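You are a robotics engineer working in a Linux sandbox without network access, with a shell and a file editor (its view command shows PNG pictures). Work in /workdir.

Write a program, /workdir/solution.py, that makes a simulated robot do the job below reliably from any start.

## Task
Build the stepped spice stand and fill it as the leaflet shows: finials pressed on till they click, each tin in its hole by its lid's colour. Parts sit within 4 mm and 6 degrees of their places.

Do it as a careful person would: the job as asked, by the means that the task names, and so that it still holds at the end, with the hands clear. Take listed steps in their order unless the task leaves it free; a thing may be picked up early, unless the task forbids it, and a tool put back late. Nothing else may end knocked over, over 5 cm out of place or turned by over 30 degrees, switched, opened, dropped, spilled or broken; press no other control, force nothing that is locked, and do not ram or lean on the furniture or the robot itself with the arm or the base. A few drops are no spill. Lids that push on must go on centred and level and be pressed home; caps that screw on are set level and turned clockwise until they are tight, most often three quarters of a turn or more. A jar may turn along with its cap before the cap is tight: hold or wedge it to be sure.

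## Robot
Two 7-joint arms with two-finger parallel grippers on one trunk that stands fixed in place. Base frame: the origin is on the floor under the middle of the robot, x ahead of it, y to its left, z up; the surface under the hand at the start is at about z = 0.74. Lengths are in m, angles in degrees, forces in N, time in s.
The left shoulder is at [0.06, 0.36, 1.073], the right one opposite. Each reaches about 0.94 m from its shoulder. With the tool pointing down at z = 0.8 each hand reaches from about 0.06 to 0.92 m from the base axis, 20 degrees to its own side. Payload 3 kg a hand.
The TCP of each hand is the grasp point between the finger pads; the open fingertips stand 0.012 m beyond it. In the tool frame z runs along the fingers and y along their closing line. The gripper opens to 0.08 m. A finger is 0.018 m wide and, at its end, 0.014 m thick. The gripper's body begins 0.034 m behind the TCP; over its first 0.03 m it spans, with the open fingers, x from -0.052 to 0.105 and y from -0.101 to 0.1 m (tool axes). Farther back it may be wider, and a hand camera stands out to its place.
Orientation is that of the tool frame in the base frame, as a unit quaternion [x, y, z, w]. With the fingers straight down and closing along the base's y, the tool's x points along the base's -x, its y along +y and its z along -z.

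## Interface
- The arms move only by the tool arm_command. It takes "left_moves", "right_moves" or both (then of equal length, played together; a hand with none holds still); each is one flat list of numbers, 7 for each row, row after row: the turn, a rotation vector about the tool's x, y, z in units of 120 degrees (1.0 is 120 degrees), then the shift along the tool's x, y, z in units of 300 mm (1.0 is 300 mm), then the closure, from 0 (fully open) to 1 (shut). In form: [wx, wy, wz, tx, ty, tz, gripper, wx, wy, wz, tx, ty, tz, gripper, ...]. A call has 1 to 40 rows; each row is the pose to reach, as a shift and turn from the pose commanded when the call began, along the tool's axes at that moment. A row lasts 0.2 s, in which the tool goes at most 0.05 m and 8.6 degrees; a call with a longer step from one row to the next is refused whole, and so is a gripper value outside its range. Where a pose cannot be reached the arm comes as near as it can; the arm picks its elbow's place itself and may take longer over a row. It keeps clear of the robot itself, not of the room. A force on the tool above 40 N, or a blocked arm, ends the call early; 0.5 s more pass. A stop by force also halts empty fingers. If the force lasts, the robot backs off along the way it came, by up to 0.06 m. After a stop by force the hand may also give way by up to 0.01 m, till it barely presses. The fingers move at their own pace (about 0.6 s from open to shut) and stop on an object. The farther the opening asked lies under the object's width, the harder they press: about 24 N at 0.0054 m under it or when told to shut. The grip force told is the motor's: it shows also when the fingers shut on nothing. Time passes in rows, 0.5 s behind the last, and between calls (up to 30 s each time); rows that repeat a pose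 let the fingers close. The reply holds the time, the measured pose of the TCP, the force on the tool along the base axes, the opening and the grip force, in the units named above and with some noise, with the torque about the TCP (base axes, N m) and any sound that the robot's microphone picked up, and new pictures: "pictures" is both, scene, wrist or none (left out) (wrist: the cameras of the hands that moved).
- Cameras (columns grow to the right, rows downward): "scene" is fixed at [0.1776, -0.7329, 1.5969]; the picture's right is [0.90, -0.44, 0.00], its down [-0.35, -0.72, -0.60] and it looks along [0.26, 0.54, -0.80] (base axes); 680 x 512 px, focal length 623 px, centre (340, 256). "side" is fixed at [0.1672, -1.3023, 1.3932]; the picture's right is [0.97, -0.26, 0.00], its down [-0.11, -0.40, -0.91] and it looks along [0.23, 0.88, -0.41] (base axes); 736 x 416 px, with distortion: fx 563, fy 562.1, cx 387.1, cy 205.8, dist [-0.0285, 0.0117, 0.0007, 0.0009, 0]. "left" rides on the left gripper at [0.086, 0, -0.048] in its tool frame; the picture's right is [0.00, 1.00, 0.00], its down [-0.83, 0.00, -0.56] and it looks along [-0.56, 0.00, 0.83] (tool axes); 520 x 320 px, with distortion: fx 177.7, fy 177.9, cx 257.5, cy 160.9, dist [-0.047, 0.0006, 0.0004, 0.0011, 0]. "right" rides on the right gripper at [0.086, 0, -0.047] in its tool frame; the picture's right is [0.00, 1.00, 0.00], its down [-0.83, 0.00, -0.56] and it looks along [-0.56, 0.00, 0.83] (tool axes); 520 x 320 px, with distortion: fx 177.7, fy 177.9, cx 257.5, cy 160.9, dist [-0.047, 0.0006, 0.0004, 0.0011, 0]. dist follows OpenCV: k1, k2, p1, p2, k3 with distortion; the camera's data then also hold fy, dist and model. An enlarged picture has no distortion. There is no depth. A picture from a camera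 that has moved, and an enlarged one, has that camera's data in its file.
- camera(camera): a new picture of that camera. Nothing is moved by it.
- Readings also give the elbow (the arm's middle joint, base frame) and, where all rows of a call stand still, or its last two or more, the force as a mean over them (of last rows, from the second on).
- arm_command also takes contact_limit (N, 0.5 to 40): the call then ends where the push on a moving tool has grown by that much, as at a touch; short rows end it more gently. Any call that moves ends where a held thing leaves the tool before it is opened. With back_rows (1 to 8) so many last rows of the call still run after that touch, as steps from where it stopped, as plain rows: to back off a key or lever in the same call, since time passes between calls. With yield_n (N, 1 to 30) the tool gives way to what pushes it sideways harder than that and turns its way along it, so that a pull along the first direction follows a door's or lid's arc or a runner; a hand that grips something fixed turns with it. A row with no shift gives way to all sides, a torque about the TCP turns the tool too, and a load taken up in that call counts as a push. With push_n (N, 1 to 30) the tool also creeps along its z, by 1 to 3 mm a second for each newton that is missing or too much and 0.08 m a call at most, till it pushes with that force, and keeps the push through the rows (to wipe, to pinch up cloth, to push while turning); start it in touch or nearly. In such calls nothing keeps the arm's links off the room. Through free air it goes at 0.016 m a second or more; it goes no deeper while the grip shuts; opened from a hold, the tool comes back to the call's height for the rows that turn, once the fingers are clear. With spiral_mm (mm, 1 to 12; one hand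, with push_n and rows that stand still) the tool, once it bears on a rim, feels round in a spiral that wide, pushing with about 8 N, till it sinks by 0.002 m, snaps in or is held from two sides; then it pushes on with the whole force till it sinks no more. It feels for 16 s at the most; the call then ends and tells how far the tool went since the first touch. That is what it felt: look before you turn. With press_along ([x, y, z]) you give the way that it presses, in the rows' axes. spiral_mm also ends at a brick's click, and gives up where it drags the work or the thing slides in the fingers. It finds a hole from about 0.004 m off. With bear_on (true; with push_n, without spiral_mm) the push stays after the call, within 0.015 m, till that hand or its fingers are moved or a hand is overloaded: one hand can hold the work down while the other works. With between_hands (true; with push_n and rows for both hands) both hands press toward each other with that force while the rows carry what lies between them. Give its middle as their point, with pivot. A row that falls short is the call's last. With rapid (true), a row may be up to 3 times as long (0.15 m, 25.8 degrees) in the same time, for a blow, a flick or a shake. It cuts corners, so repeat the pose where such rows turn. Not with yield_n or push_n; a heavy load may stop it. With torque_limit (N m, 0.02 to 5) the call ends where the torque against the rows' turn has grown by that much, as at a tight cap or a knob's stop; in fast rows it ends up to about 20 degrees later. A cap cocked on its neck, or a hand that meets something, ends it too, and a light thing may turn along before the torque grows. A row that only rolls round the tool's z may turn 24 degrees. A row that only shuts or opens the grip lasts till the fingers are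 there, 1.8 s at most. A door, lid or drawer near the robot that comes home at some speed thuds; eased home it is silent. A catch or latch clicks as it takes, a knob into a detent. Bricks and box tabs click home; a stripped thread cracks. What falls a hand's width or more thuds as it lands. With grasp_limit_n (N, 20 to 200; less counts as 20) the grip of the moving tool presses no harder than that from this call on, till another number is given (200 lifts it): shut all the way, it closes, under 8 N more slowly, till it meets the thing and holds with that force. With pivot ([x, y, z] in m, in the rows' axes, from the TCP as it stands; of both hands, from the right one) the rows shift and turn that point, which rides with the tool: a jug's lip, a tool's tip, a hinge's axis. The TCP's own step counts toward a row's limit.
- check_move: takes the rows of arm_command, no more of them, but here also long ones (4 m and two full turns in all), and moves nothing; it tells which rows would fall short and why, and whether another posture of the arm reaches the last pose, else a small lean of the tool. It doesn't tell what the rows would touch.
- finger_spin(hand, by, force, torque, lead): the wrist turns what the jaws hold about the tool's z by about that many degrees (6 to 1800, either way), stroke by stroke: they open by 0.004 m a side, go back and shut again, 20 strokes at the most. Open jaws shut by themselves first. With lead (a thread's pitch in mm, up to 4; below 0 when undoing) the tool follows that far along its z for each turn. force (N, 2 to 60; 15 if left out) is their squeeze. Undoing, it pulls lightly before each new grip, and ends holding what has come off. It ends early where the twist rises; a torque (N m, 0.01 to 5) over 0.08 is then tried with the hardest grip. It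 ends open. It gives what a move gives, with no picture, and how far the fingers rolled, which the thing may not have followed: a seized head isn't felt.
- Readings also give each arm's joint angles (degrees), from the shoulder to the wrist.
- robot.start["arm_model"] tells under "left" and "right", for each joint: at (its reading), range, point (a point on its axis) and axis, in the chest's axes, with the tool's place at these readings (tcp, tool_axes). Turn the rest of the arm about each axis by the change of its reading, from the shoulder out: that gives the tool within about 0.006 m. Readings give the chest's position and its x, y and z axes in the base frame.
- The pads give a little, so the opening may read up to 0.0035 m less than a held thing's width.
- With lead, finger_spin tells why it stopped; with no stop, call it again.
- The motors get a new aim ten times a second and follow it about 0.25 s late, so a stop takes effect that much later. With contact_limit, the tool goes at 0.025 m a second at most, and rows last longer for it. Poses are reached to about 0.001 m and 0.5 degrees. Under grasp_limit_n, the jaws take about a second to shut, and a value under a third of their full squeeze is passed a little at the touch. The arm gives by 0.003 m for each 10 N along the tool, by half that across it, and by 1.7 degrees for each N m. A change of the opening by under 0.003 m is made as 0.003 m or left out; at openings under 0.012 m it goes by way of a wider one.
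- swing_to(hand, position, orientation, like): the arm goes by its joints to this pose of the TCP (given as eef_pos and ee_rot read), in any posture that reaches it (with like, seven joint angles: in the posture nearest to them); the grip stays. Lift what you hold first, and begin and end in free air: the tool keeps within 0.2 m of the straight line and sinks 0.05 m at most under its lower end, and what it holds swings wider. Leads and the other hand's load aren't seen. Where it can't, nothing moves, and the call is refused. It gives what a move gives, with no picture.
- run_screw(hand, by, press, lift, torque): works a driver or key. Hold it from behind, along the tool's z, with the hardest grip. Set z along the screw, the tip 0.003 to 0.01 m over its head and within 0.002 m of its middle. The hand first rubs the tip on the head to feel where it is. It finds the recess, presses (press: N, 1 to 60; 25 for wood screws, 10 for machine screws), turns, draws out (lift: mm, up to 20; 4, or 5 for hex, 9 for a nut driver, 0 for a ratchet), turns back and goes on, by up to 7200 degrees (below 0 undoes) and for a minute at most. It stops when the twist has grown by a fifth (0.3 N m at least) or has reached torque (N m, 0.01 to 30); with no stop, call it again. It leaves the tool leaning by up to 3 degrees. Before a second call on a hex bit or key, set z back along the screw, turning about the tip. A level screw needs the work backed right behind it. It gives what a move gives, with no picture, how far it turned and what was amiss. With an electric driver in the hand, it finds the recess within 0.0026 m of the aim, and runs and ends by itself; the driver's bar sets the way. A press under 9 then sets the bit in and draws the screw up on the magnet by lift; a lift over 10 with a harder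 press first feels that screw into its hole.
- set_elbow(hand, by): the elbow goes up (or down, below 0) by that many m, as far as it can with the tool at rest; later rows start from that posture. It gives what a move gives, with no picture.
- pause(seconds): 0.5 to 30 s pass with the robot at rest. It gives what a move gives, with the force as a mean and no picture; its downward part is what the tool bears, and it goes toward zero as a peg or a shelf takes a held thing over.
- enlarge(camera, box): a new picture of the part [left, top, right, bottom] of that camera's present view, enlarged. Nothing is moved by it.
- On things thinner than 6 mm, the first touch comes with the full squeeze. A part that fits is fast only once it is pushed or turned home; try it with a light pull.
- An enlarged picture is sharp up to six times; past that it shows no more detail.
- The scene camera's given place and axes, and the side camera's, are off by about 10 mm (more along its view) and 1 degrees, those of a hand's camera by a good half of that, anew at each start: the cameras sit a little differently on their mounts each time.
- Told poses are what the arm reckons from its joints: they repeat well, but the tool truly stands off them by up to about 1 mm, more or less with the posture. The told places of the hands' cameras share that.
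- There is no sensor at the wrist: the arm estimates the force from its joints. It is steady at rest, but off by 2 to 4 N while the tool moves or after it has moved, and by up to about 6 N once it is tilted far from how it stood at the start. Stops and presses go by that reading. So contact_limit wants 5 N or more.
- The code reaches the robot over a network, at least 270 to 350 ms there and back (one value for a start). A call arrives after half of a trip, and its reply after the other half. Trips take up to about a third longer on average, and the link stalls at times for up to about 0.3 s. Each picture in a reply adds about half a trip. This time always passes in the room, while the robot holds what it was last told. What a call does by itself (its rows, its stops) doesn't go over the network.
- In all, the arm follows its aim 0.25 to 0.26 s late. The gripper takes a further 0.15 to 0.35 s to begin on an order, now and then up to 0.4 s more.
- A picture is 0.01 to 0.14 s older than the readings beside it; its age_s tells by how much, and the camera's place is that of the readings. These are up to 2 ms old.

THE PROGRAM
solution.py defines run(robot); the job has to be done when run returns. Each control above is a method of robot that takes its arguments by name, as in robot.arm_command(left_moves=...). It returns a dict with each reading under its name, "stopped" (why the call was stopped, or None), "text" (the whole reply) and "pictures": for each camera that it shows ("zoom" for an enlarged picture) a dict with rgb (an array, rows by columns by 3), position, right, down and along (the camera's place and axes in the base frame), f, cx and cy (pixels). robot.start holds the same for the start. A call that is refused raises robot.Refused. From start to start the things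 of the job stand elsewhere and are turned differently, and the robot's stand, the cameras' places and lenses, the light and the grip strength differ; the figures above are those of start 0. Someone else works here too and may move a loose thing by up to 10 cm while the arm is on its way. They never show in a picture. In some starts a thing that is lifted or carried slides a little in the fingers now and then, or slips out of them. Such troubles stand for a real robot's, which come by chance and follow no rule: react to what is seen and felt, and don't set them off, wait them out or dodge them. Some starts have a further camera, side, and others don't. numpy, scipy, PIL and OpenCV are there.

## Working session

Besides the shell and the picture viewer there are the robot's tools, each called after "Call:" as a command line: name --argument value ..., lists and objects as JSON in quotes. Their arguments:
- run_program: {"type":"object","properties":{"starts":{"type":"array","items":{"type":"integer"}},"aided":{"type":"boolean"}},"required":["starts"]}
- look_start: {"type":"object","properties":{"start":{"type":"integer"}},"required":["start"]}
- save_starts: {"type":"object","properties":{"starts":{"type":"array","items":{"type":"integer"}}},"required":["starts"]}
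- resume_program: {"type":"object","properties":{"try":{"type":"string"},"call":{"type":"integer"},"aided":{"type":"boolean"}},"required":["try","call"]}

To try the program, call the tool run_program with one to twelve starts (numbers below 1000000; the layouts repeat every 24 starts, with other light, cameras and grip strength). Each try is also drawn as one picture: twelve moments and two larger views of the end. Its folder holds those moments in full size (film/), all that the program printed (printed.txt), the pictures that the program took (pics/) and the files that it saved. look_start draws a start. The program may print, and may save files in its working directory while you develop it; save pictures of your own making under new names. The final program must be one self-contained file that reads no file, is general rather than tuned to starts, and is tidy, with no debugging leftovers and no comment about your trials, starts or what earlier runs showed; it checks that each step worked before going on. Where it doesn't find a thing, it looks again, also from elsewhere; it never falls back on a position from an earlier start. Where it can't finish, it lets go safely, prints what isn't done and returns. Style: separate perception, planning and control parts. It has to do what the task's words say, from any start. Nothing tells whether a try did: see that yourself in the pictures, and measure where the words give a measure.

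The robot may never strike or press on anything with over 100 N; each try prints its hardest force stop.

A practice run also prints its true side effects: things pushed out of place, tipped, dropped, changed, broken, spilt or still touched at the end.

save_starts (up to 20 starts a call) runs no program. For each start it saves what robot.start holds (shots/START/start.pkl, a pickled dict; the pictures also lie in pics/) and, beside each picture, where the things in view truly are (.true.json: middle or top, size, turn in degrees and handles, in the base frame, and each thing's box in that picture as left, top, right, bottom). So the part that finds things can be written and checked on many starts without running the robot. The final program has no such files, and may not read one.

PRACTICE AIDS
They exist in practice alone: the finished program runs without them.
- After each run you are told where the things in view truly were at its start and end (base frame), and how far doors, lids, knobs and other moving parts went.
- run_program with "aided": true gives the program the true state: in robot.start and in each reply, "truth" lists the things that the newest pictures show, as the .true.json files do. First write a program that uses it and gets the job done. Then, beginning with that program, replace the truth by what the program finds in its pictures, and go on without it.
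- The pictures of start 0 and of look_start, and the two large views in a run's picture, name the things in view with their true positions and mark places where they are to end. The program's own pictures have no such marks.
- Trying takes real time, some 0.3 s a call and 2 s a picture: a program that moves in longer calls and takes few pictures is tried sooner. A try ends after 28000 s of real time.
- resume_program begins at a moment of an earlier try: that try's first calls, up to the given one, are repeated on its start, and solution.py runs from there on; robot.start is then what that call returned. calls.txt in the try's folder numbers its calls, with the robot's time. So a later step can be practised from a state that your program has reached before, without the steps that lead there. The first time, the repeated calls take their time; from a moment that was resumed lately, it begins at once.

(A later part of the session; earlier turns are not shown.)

View /tmp/a.png

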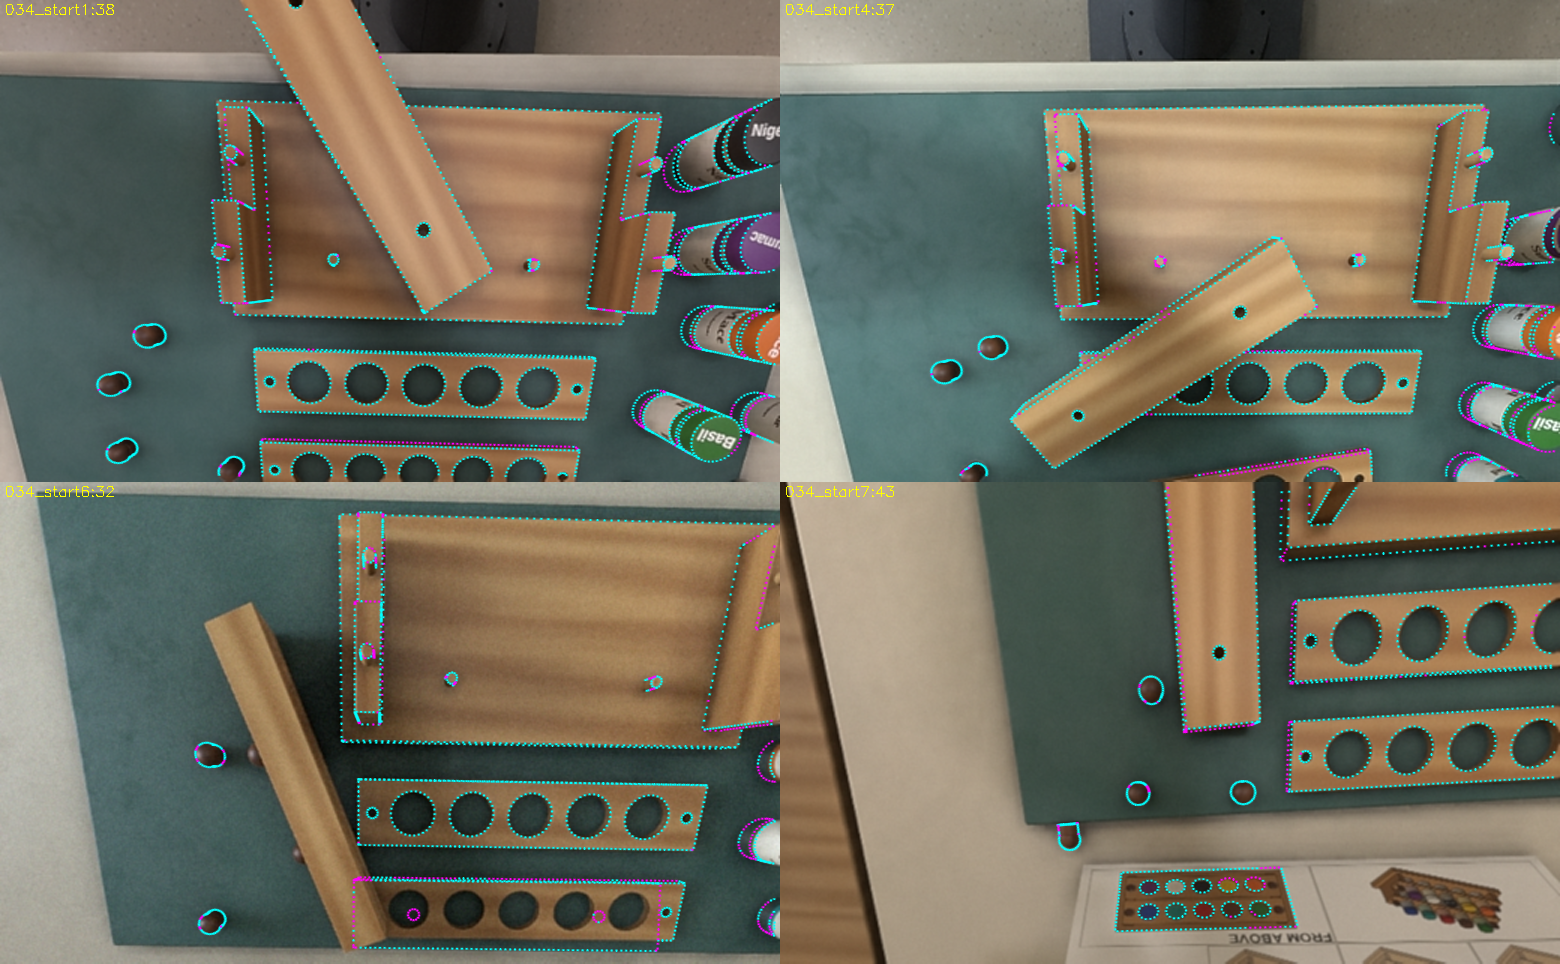

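```bash
cd /workdir/dev; wc -l src/*.py; cat src/00_geometry.py src/10_models.py
```

```text
  103 src/00_geometry.py
  266 src/10_models.py
  206 src/20_vision.py
  361 src/30_search.py
  340 src/40_planning.py
  175 src/50_control.py
  445 src/60_job.py
 1896 total
"""Build the stepped spice stand and fill it as its leaflet shows.

The file has six parts: geometry, models of the things, perception, planning, control and the job.
Poses are 4 x 4 matrices in the base frame; lengths are in metres and angles in degrees.
"""
from contextlib import suppress
from dataclasses import dataclass, field, replace
from functools import cache, cached_property
from itertools import compress, islice, product

import cv2
import numpy as np
from scipy.optimize import linear_sum_assignment
from scipy.spatial import KDTree
from scipy.spatial.transform import Rotation

# ======================================================================================
# Geometry
# ======================================================================================

MM = 0.001
UP = np.array([0.0, 0.0, 1.0])


def frame(position=(0, 0, 0), rotation=None):
    pose = np.eye(4)
    pose[:3, 3] = position
    if rotation is not None:
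        pose[:3, :3] = rotation
    return pose


def shift(x=0.0, y=0.0, z=0.0):
    return frame((x, y, z))


def turn(x=0.0, y=0.0, z=0.0):
    """The pose that turns by the rotation vector (x, y, z)."""
    return frame(rotation=Rotation.from_rotvec([x, y, z], degrees=True).as_matrix())


def inverse(pose):
    return frame(-pose[:3, :3].T @ pose[:3, 3], pose[:3, :3].T)


def transform(pose, points):
    return np.asarray(points) @ pose[:3, :3].T + pose[:3, 3]


def place_of(pose):
    return pose[:3, 3]


def turn_vector(pose):
    return Rotation.from_matrix(pose[:3, :3]).as_rotvec(degrees=True)


def norm(vectors):
    return np.linalg.norm(vectors, axis=-1)


def unit(vectors):
    return vectors / np.maximum(norm(vectors), 1e-12)[..., None]


def wrap(angle, period=360.0):
    return (angle + period / 2) % period - period / 2


def bearing(vector):
    return float(np.degrees(np.arctan2(vector[1], vector[0])))


def angle_between(a, b):
    return float(np.degrees(np.arccos(np.clip(unit(a) @ unit(b), -1, 1))))


def swing(a, b):
    """The least turn that takes direction a to direction b."""
    return turn(*unit(np.cross(a, b)) * angle_between(a, b))


def lean_of(pose):
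    return angle_between(pose[:3, 2], UP)


def heading_of(pose):
    """The turn about the vertical that remains once the pose is set level."""
    return bearing((swing(pose[:3, 2], UP) @ pose)[:3, 0])


def pose_gap(a, b):
    """Distance and angle between two poses."""
    return norm(place_of(a) - place_of(b)), norm(turn_vector(inverse(a) @ b))


FINGERS_DOWN = turn(y=180)


def tool_pose(position, heading, tilt=0.0):
    """Fingers down, the hand's camera looking towards `heading`; `tilt` raises the camera's side."""
    return frame(position) @ turn(z=heading) @ turn(y=tilt) @ FINGERS_DOWN


# ======================================================================================
# Models of the things (their figures in millimetres)
# ======================================================================================

def spaced(low, high, step):
    """The middles of equal pieces of a span, none longer than `step`."""
    count = max(1, int(np.ceil((high - low) / step)))
    return low + (np.arange(count) + 0.5) * (high - low) / count


def outline(x0, x1, y0, y1, z):
    corners = [(x0, y0, z), (x1, y0, z), (x1, y1, z), (x0, y1, z)]
    return list(zip(corners, corners[1:] + corners[:1]))


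def box_edges(x0, x1, y0, y1, z0, z1):
    uprights = [((x, y, z0), (x, y, z1)) for x in (x0, x1) for y in (y0, y1)]
    return outline(x0, x1, y0, y1, z0) + outline(x0, x1, y0, y1, z1) + uprights


class Shape:
    """A rigid thing: the solids that it fills and the edges that a camera sees on it.

    boxes and slots: (x0, x1, y0, y1, z0, z1); rods and bores: upright (x, y, radius, z0, z1);
    balls: (z, radius); lines: pairs of points; rings: level circles (x, y, z, radius).
    `period` is the turn about z after which it looks the same, 0 for a round thing.
    `skin` names its colour, which it has all over or within the box `patch`.
    """

    def __init__(self, name, skin, period, boxes=(), rods=(), balls=(), slots=(), bores=(), lines=(), rings=(),
                 step=4.0, patch=(-999, 999) * 3):
        self.name, self.skin, self.period, self.step = name, skin, period, step * MM
        self.boxes, self.rods, self.balls, self.slots, self.bores, self.lines, self.rings, self.patch = (
            np.array(items, float) * MM for items in (boxes, rods, balls, slots, bores, lines, rings, patch))
        ends = [(b[0::2], b[1::2]) for b in self.boxes]
        ends += [((x - r, y - r, z0), (x + r, y + r, z1)) for x, y, r, z0, z1 in self.rods]
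        ends += [((-r, -r, z - r), (r, r, z + r)) for z, r in self.balls]
        self.low, self.high = np.min(ends, axis=(0, 1)), np.max(ends, axis=(0, 1))
        self.middle = (self.low + self.high) / 2
        self.radius = norm(self.high - self.low) / 2
        self.corners = np.array(list(product(*zip(self.low, self.high))))
        self.box_corners = np.array([corner for low, high in ends for corner in product(*zip(low, high))])

    @cached_property
    def creases(self):
        """Points and directions along the edges that don't depend on the viewpoint."""
        points, ways = [np.empty((0, 3))], [np.empty((0, 3))]
        for a, b in self.lines:
            along = spaced(0, norm(b - a), self.step)[:, None]
            points.append(a + along * unit(b - a))
            ways.append(np.tile(unit(b - a), (len(along), 1)))
        for x, y, z, r in self.rings:
            t = spaced(0, 2 * np.pi, min(self.step / r, 0.5))
            points.append(np.c_[x + r * np.cos(t), y + r * np.sin(t), np.full(len(t), z)])
            ways.append(np.c_[-np.sin(t), np.cos(t), 0 * t])
        return np.vstack(points), np.vstack(ways)

    def contour(self, eye):
        """Points and directions along all edges and outlines as seen from `eye`, hidden or not."""
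        points, ways = [self.creases[0]], [self.creases[1]]
        for x, y, r, z0, z1 in self.rods:
            offset = eye[:2] - (x, y)
            if norm(offset) > 1.5 * r:
                z = spaced(z0, z1, min(self.step, 2.5 * MM))
                for t in np.radians(bearing(offset)) + np.arccos(r / norm(offset)) * np.array([1, -1]):
                    points.append(np.c_[0 * z + x + r * np.cos(t), 0 * z + y + r * np.sin(t), z])
                    ways.append(np.tile(UP, (len(z), 1)))
        for z, r in self.balls:
            sight = eye - z * UP
            near = min(r / norm(sight), 0.9)
            a = unit(np.cross(sight, [0.3, 0.9, 0.1]))
            b = np.cross(unit(sight), a)
            t = spaced(0, 2 * np.pi, self.step / r)[:, None]
            rim = z * UP + r * near * unit(sight) + r * np.sqrt(1 - near ** 2) * (np.cos(t) * a + np.sin(t) * b)
            free = ~self.hides(rim, 2 * rim - eye, 0.3 * MM)
            points.append(rim[free])
            ways.append((np.cos(t) * b - np.sin(t) * a)[free])
        return np.vstack(points), np.vstack(ways)

    @cached_property
    def surface(self):
        """Points spread over the outside."""
        step, points = 1.5 * self.step, []
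        for box in self.boxes:
            spans = [spaced(box[2 * i], box[2 * i + 1], step) for i in range(3)]
            for i in range(3):
                points += product(*spans[:i], box[2 * i:2 * i + 2], *spans[i + 1:])
        for x, y, r, z0, z1 in self.rods:
            circle = [(np.cos(t), np.sin(t)) for t in spaced(0, 2 * np.pi, min(step / r, 1.0))]
            points += [(x + r * c, y + r * s, z) for c, s in circle for z in spaced(z0, z1, step)]
            points += [(x + k * r * c, y + k * r * s, z) for c, s in circle for k in (0.4, 0.8) for z in (z0, z1)]
        for z, r in self.balls:
            points += list(z * UP + r * unit(np.array(list(product(spaced(-1, 1, 0.5), repeat=3)))))
        points = np.array(points)
        return points[np.abs(self.distance(points)) < 0.2 * MM]

    @cached_property
    def bulk(self):
        """Points over the outside and, at half height, inside."""
        core = np.vstack([self.surface[::4] * (1, 1, 0) + self.middle * UP, self.middle])
        return np.vstack([self.surface, core[self.distance(core) < -3 * MM]])

    @cached_property
    def skin_points(self):
        points = self.surface[((self.surface >= self.patch[0::2]) & (self.surface <= self.patch[1::2])).all(axis=1)]
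        return np.random.default_rng(0).permutation(points)[:300]

    def distance(self, points):
        """Signed distance of points from the solid, below zero inside."""
        def outside(excess):
            return norm(np.maximum(excess, 0)) + np.minimum(excess.max(axis=1), 0)

        def from_box(box):
            return outside(np.maximum(box[0::2] - points, points - box[1::2]))

        def from_rod(rod):
            x, y, r, z0, z1 = rod
            return outside(np.c_[norm(points[:, :2] - (x, y)) - r, np.maximum(z0 - points[:, 2], points[:, 2] - z1)])

        solids = [*map(from_box, self.boxes), *map(from_rod, self.rods)]
        solids += [norm(points - z * UP) - r for z, r in self.balls]
        hollows = [*map(from_box, self.slots), *map(from_rod, self.bores)]
        return np.max([np.min(solids, axis=0)] + [-gap for gap in hollows], axis=0)

    def hides(self, points, eye, shrink):
        """Which points lie behind the solid, taken `shrink` smaller all round, as seen from `eye`."""
        rays = eye - points + 1e-12
        hidden = np.zeros(len(points), bool)

        def crosses(enter, leave):
            return (enter < leave) & (leave > 0) & (enter < 1)

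        def through_round(offset, ray, r):
            a, b = (ray * ray).sum(axis=1), (offset * ray).sum(axis=1)
            root = np.sqrt(np.maximum(b * b - a * ((offset * offset).sum(axis=1) - r * r), 0))
            return (-b - root) / a, (-b + root) / a

        for box in self.boxes:
            t0, t1 = (box[0::2] + shrink - points) / rays, (box[1::2] - shrink - points) / rays
            hidden |= crosses(np.minimum(t0, t1).max(axis=1), np.maximum(t0, t1).min(axis=1))
        for x, y, r, z0, z1 in self.rods:
            enter, leave = through_round(points[:, :2] - (x, y), rays[:, :2], r - shrink)
            t0, t1 = (z0 + shrink - points[:, 2]) / rays[:, 2], (z1 - shrink - points[:, 2]) / rays[:, 2]
            hidden |= crosses(np.maximum(enter, np.minimum(t0, t1)), np.minimum(leave, np.maximum(t0, t1)))
        for z, r in self.balls:
            hidden |= crosses(*through_round(points - z * UP, rays, r - shrink))
        return hidden


# The stand's frame: origin under the plinth's middle, x towards the high step, y along the rails.
PLINTH_TOP, SLOT_FLOOR, SLOT_Y, ROW_X, RISER_PIN_Y, RISER_PIN = 20, 8, 137, 31, 76.5, 14
LOW_STEP, HIGH_STEP, SIDE_PIN, RISER_HEIGHT, RAIL_HEIGHT, TIN_HEIGHT = 42, 77, 18, 35, 9, 80
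HOLE_YS = (102, 51, 0, -51, -102)
FINIAL_BALL, FINIAL_HEIGHT, TIN_RADIUS = 14, 23.5, 18.3
TABLE_Z, MAT_Z, FINGERTIPS = 0.740, 0.752, 0.012

PLINTH = Shape(
    "plinth", "wood", 360,
    boxes=[(-75, 75, -160, 160, 0, PLINTH_TOP)],
    rods=[(ROW_X, y, 4, PLINTH_TOP, PLINTH_TOP + RISER_PIN) for y in (-RISER_PIN_Y, RISER_PIN_Y)],
    slots=[(-62.8, 62.8, y - 8.8, y + 8.8, SLOT_FLOOR, 50) for y in (-SLOT_Y, SLOT_Y)],
    lines=box_edges(-75, 75, -160, 160, 0, PLINTH_TOP)
    + [line for y in (-SLOT_Y, SLOT_Y) for line in outline(-62.8, 62.8, y - 8.8, y + 8.8, PLINTH_TOP)],
    rings=[(ROW_X, y, PLINTH_TOP + RISER_PIN - 0.3, 3.8) for y in (-RISER_PIN_Y, RISER_PIN_Y)], step=5)

SIDE = Shape(
    "stepped side", "wood", 360,
    boxes=[(-62, 62, -8, 8, 0, LOW_STEP), (0, 62, -8, 8, 0, HIGH_STEP)],
    rods=[(-ROW_X, 0, 4, LOW_STEP, LOW_STEP + SIDE_PIN), (ROW_X, 0, 4, HIGH_STEP, HIGH_STEP + SIDE_PIN)],
    lines=outline(-61.8, 61.8, -8, 8, 0) + outline(-61.8, 0, -8, 8, LOW_STEP) + outline(0, 61.8, -8, 8, HIGH_STEP)
    + [((x, y, z0), (x, y, z1)) for y in (-8, 8)
       for x, z0, z1 in ((-61.8, 0, LOW_STEP), (0, LOW_STEP, HIGH_STEP), (61.8, 0, HIGH_STEP))],
    rings=[(-ROW_X, 0, LOW_STEP + SIDE_PIN - 0.4, 3.9), (ROW_X, 0, HIGH_STEP + SIDE_PIN - 0.4, 3.9)], step=3)

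RISER = Shape(
    "riser block", "wood", 180,
    boxes=[(-28, 28, -126, 126, 0, RISER_HEIGHT)],
    bores=[(0, y, 4.6, -20, 60) for y in (-RISER_PIN_Y, RISER_PIN_Y)],
    lines=box_edges(-28, 28, -126, 126, 0, RISER_HEIGHT),
    rings=[(0, y, z, 4.6) for y in (-RISER_PIN_Y, RISER_PIN_Y) for z in (0, RISER_HEIGHT)])

RAIL_HOLES = [(y, 19) for y in HOLE_YS] + [(-SLOT_Y, 4.55), (SLOT_Y, 4.55)]
RAIL = Shape(
    "holed rail", "wood", 180,
    boxes=[(-28, 28, -149, 149, 0, RAIL_HEIGHT)],
    bores=[(0, y, r, -30, 40) for y, r in RAIL_HOLES],
    lines=box_edges(-28, 28, -149, 149, 0, RAIL_HEIGHT),
    rings=[(0, y, z, r) for y, r in RAIL_HOLES for z in (0, RAIL_HEIGHT)])

FINIAL = Shape(
    "finial", "dark wood", 0,
    rods=[(0, 0, 8.7, 0, 10)], balls=[(FINIAL_BALL, 9.5)], rings=[(0, 0, 0, 8.7)], step=1.5,
    patch=(-10, 10, -10, 10, 19, 30))

TIN = Shape(
    "tin", "label", 0,
    rods=[(0, 0, 18.2, 0, TIN_HEIGHT)],
    rings=[(0, 0, 0.2, 17.95), (0, 0, 79.8, 18.05)] + [(0, 0, z, TIN_RADIUS) for z in (12.6, 17.5, 54.5, 62.6, 65.7)],
    step=3, patch=(-20, 20, -20, 20, 19, 53))

# The leaflet's frame lies in the middle of its picture of the stand from above, which is drawn to this scale.
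DRAWN = 0.457
LEAFLET = Shape(
    "leaflet", "wood", 360,
    boxes=[(-48, 249, -109, 311, -7, 0)],
    lines=outline(*DRAWN * np.array([-75, 75, -160, 160]), 0),
    rings=[(DRAWN * x, DRAWN * y, 0, DRAWN * TIN_RADIUS) for x in (-ROW_X, ROW_X) for y in HOLE_YS],
    step=4, patch=(-32, 32, -71, 71, -1, 1))


@dataclass(eq=False)
class Thing:
    shape: Shape
    pose: np.ndarray
    colour: str = ""

    @property
    def name(self):
        return f"{self.colour} {self.shape.name}".strip()

    @property
    def middle(self):
        return transform(self.pose, self.shape.middle)

    @property
    def corners(self):
        return transform(self.pose, self.shape.corners)

    @property
    def surface(self):
        return transform(self.pose, self.shape.surface)

    def distance(self, points):
        return self.shape.distance(transform(inverse(self.pose), points))

    def hides(self, points, eye, shrink):
        back = inverse(self.pose)
        return self.shape.hides(transform(back, points), transform(back, eye), shrink)

    def lies_over(self, other):
        """Whether some of this thing is in the other or above it."""
        return self is not other and other.hides(self.surface, other.middle - 100 * UP, 3 * MM).any()


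@cache
def gripper_shape(opening_mm, whole):
    """The hand in its tool frame: body and fingers and, if `whole`, also plug, camera and wrist."""
    boxes = [(-22, 22, -103, 103, -45, -34), (-31, 31, -104, 104, -125, -45)]
    if whole:
        boxes += [(-55, -30, -17, 17, -100, -40), (68, 110, -16, 16, -82, -36), (30, 70, -8, 8, -105, -70),
                  (-48, 48, -48, 48, -230, -105)]
    for x, inner, outer, z0, z1 in ((9, 0, 15, -6, 12), (10, 0, 20, -12, -6), (12, 8, 27, -34, -12)):
        a, b = opening_mm / 2 + inner, opening_mm / 2 + outer
        boxes += [(-x, x, a, b, z0, z1), (-x, x, -b, -a, z0, z1)]
    return Shape("gripper", "", 360, boxes=boxes)


def gripper(pose, opening, whole=True):
    return Thing(gripper_shape(round(opening / MM), whole), pose)


# The forearm's end: z along the axis of the sixth joint, whose housing stands out to one side, x towards the elbow.
FOREARM = Shape("forearm", "", 360, rods=[(0, 0, 55, -56, 125)], boxes=[(0, 150, -40, 40, -40, 125)])
UPPER_ARM_LENGTH, FOREARM_LENGTH, FOREARM_KINK, WRIST_BACK, WRIST_ASIDE = 0.3266, 0.3928, 12.1, 0.207, 0.088
```

```bash
cd /workdir/dev; cat src/20_vision.py
```

```text
# ======================================================================================
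# Perception: pictures, and fitting models to their edges
# ======================================================================================

def camera_pose(picture):
    axes = np.column_stack([picture["right"], picture["down"], picture["along"]])
    return frame(picture["position"], Rotation.from_matrix(axes).as_matrix())


def chroma(rgb):
    """Colour without brightness: the logarithms of red and of blue over green."""
    logs = np.log(np.asarray(rgb, np.float32) + 6)
    return np.stack([logs[..., 0] - logs[..., 1], logs[..., 2] - logs[..., 1]], axis=-1)


@dataclass(eq=False)
class Eye:
    """A hand's camera: its told mount, and how its true mount differs from that."""
    mount: np.ndarray
    correction: np.ndarray = field(default_factory=frame)


class View:
    """An enlarged picture from a hand's camera."""

    def __init__(self, picture, eye, opening):
        self.rgb, self.eye = picture["rgb"], eye
        self.focal, self.centre = picture["f"], np.array([picture["cx"], picture["cy"]]) - 0.5
        self.tool = camera_pose(picture) @ inverse(eye.mount)
        self.gripper = gripper(self.tool, opening, whole=False)

    @property
    def pose(self):
        return self.tool @ self.eye.mount @ self.eye.correction

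    @cached_property
    def smooth(self):
        return cv2.GaussianBlur(self.rgb.astype(np.float32), (0, 0), 0.7)

    @cached_property
    def coarse(self):
        return cv2.GaussianBlur(self.smooth, (0, 0), self.focal / 400)

    @cached_property
    def slopes(self):
        return [cv2.Sobel(self.smooth, -1, dx, 1 - dx, ksize=3, scale=1 / 8) for dx in (1, 0)]

    @cached_property
    def grain(self):
        """The slope from which on a change of colour counts as an edge."""
        return max(2.0, 1.5 * float(np.median(np.hypot(*map(norm, self.slopes)))))

    def project(self, points):
        """Pixels and depths of points, and which of them fall into the picture."""
        local = transform(inverse(self.pose), points)
        depth = np.maximum(local[..., 2], 0.01)
        pixels = self.focal * local[..., :2] / depth[..., None] + self.centre
        within = (pixels > 3).all(axis=-1) & (pixels < np.array(self.rgb.shape[1::-1]) - 4).all(axis=-1)
        return pixels, depth, within & (local[..., 2] > 0.01)

    def sees(self, points, thing, others):
        """Which of a thing's points are in the picture and not hidden by it, by others or by the hand."""
        seen, eye = self.project(points)[2], place_of(self.pose)
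        blockers = [(thing, 0.3 * MM), (self.gripper, -1.5 * MM)] + [(other, 0.1 * MM) for other in others]
        sight = thing.middle - eye
        for rank, (blocker, shrink) in enumerate(blockers):
            offset = blocker.middle - eye
            miss = norm(offset - np.clip(offset @ sight / (sight @ sight), 0, 1) * sight)
            if seen.any() and miss < blocker.shape.radius + thing.shape.radius and (rank == 0 or blocker is not thing):
                seen[seen] = ~blocker.hides(points[seen], eye, shrink)
        return seen

    def mask(self, things):
        """The pixels that the hand and the things' boxes cover."""
        mask = np.zeros(self.rgb.shape[:2], np.uint8)
        for thing in [self.gripper, *things]:
            for box in thing.shape.boxes:
                corners = np.array(list(product(*(box.reshape(3, 2) + (-2 * MM, 2 * MM)))))
                pixels = self.project(transform(thing.pose, corners))[0]
                cv2.fillConvexPoly(mask, cv2.convexHull(pixels.round().astype(np.int32)), 255)
        return mask

    @staticmethod
    def sample(image, pixels):
        grid = np.atleast_3d(pixels) if pixels.ndim == 3 else pixels[None]
        values = cv2.remap(image, grid.astype(np.float32), None, cv2.INTER_LINEAR, borderMode=cv2.BORDER_REPLICATE)
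        return values if pixels.ndim == 3 else values[0]

    def edges_across(self, pixels, normals, reach):
        """Offsets and strengths (0 to 1) of the edges that cross each normal within `reach` pixels."""
        step = 0.5 if reach < 8 else 1.0
        offsets = step * np.arange(-int(reach / step) - 2, int(reach / step) + 3)
        ways = np.c_[-normals[:, 1], normals[:, 0]]
        line = pixels[:, None] + offsets[:, None] * normals[:, None]
        gx, gy = (sum(self.sample(slope, line + k * ways[:, None]) for k in (-1.5, 0, 1.5)) / 3 for slope in self.slopes)
        across = norm(gx * normals[:, 0, None, None] + gy * normals[:, 1, None, None])
        along = norm(gx * ways[:, 0, None, None] + gy * ways[:, 1, None, None])
        before, here, after = across[:, :-2], across[:, 1:-1], across[:, 2:]
        peak = (here > before) & (here >= after)
        place = offsets[1:-1] + step * np.clip(0.5 * (before - after) / np.minimum(before - 2 * here + after, -1e-6), -1, 1)
        sharp = np.maximum(here - 1.5 * along[:, 1:-1], 0)
        strongest = cv2.dilate(here, np.ones((1, int(6 / step) + 1), np.uint8)) + 1e-6
        return place, peak * sharp ** 2 / (sharp ** 2 + self.grain ** 2) * np.minimum(2 * here / strongest, 1) ** 2


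class Trace:
    """A thing's visible contour in one view, with the picture's edges near it."""

    def __init__(self, thing, view, others, blur):
        points, ways = thing.shape.contour(transform(inverse(thing.pose), place_of(view.pose)))
        points, ways = transform(thing.pose, points), ways @ thing.pose[:3, :3].T
        pixels, depth, _ = view.project(points)
        strides = (view.project(points + 0.1 * MM * ways)[0] - pixels) * thing.shape.step / (0.1 * MM)
        seen = view.sees(points, thing, others)
        self.view, self.points, self.count = view, points[seen], int(seen.sum())
        if self.count:
            self.normals = unit(strides[seen]) @ [[0, 1], [-1, 0]]
            self.weight = np.minimum(norm(strides[seen]) / 3, 1)
            self.blur = np.clip(blur * view.focal / depth[seen], 0.6, 30)
            self.offsets, self.strengths = view.edges_across(pixels[seen], self.normals, 2.5 * self.blur.max())

    def rates(self):
        """How far each point moves along its normal, in pixels, for a metre along the base's axes."""
        pose = self.view.pose
        local = transform(inverse(pose), self.points)
        rates = np.c_[self.normals, -(self.normals * local[:, :2]).sum(axis=1) / local[:, 2]]
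        return (rates * self.view.focal / local[:, 2:]) @ pose[:3, :3].T

    def jacobian(self, axes):
        """Pixel motion for a shift along and a turn (radians) about the given axes."""
        rates = self.rates()
        return np.c_[rates @ axes[:3, :3], np.cross(self.points - place_of(axes), rates) @ axes[:3, :3]]

    def pull(self, moved):
        """Where the nearby edges draw each point, and how firmly, once the points have moved so far."""
        share = self.strengths * np.exp(-0.5 * ((self.offsets - moved[:, None]) / self.blur[:, None]) ** 2)
        total = share.sum(axis=1) + 1e-9
        return (share * self.offsets).sum(axis=1) / total, self.weight * total / (total + 0.15) / (2 * self.blur) ** 2

    def matches(self):
        return (self.strengths * (np.abs(self.offsets) < np.maximum(self.blur, 1.2)[:, None])).max(axis=1)


@dataclass
class Group:
    """Things that move as one in a fit, within `spread` (3 shifts in mm, 3 turns) along `axes`."""
    things: list
    spread: tuple
    axes: np.ndarray = None


def stiffness(spread):
    return 1 / np.r_[np.array(spread[:3]) * MM, np.radians(spread[3:])] ** 2


def small_motion(twist):
    return frame(twist[:3]) @ turn(*np.degrees(twist[3:]))


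def fit(groups, views, others, blur, eye=None):
    """Move the groups, and with `eye` that camera's mount, till their contours lie on the pictures' edges.

    `blur` is about how far off they may be; it is narrowed step by step.
    """
    members = [thing for group in groups for thing in group.things]
    scene = members + [other for other in others if other not in members]
    axes = [frame(group.things[0].middle) if group.axes is None else group.axes for group in groups]
    springs = np.concatenate([stiffness(group.spread) for group in groups] + [stiffness((6, 6, 12, 1, 1, 1))])
    total = np.zeros(len(springs))
    for width in np.r_[np.geomspace(blur, 0.25 * MM, 2 + int(np.log(blur / (0.25 * MM)) / 0.55)), 0.2 * MM]:
        traces, rows = [], []
        for k, group in enumerate(groups):
            for thing, view in product(group.things, views):
                trace = Trace(thing, view, scene, width)
                if trace.count:
                    row = np.zeros((trace.count, len(springs)))
                    row[:, 6 * k:6 * k + 6] = trace.jacobian(axes[k])
                    if view.eye is eye:
                        row[:, -6:] = -trace.jacobian(view.pose)
                    traces.append(trace)
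                    rows.append(row)
        step = np.zeros(len(springs))
        for _ in range(5):
            matrix, vector = np.diag(springs), -springs * total
            for trace, row in zip(traces, rows):
                target, firmness = trace.pull(row @ step)
                matrix = matrix + row.T @ (row * firmness[:, None])
                vector = vector + row.T @ (target * firmness)
            step = np.linalg.solve(matrix, vector)
        total += step
        for k, group in enumerate(groups):
            motion = small_motion(step[6 * k:6 * k + 6])
            for thing in group.things:
                thing.pose = axes[k] @ motion @ inverse(axes[k]) @ thing.pose
            axes[k] = frame(place_of(axes[k] @ motion), axes[k][:3, :3])
        if eye:
            eye.correction = eye.correction @ small_motion(step[-6:])


def edge_support(things, views, others, slack=0.6 * MM):
    """The share of the things' visible contour that lies on edges, and how many points that is."""
    traces = [trace for thing, view in product(things, views) if (trace := Trace(thing, view, others, slack)).count]
    count = sum(trace.weight.sum() for trace in traces)
    return sum(trace.weight @ trace.matches() for trace in traces) / max(count, 1e-9), count
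```

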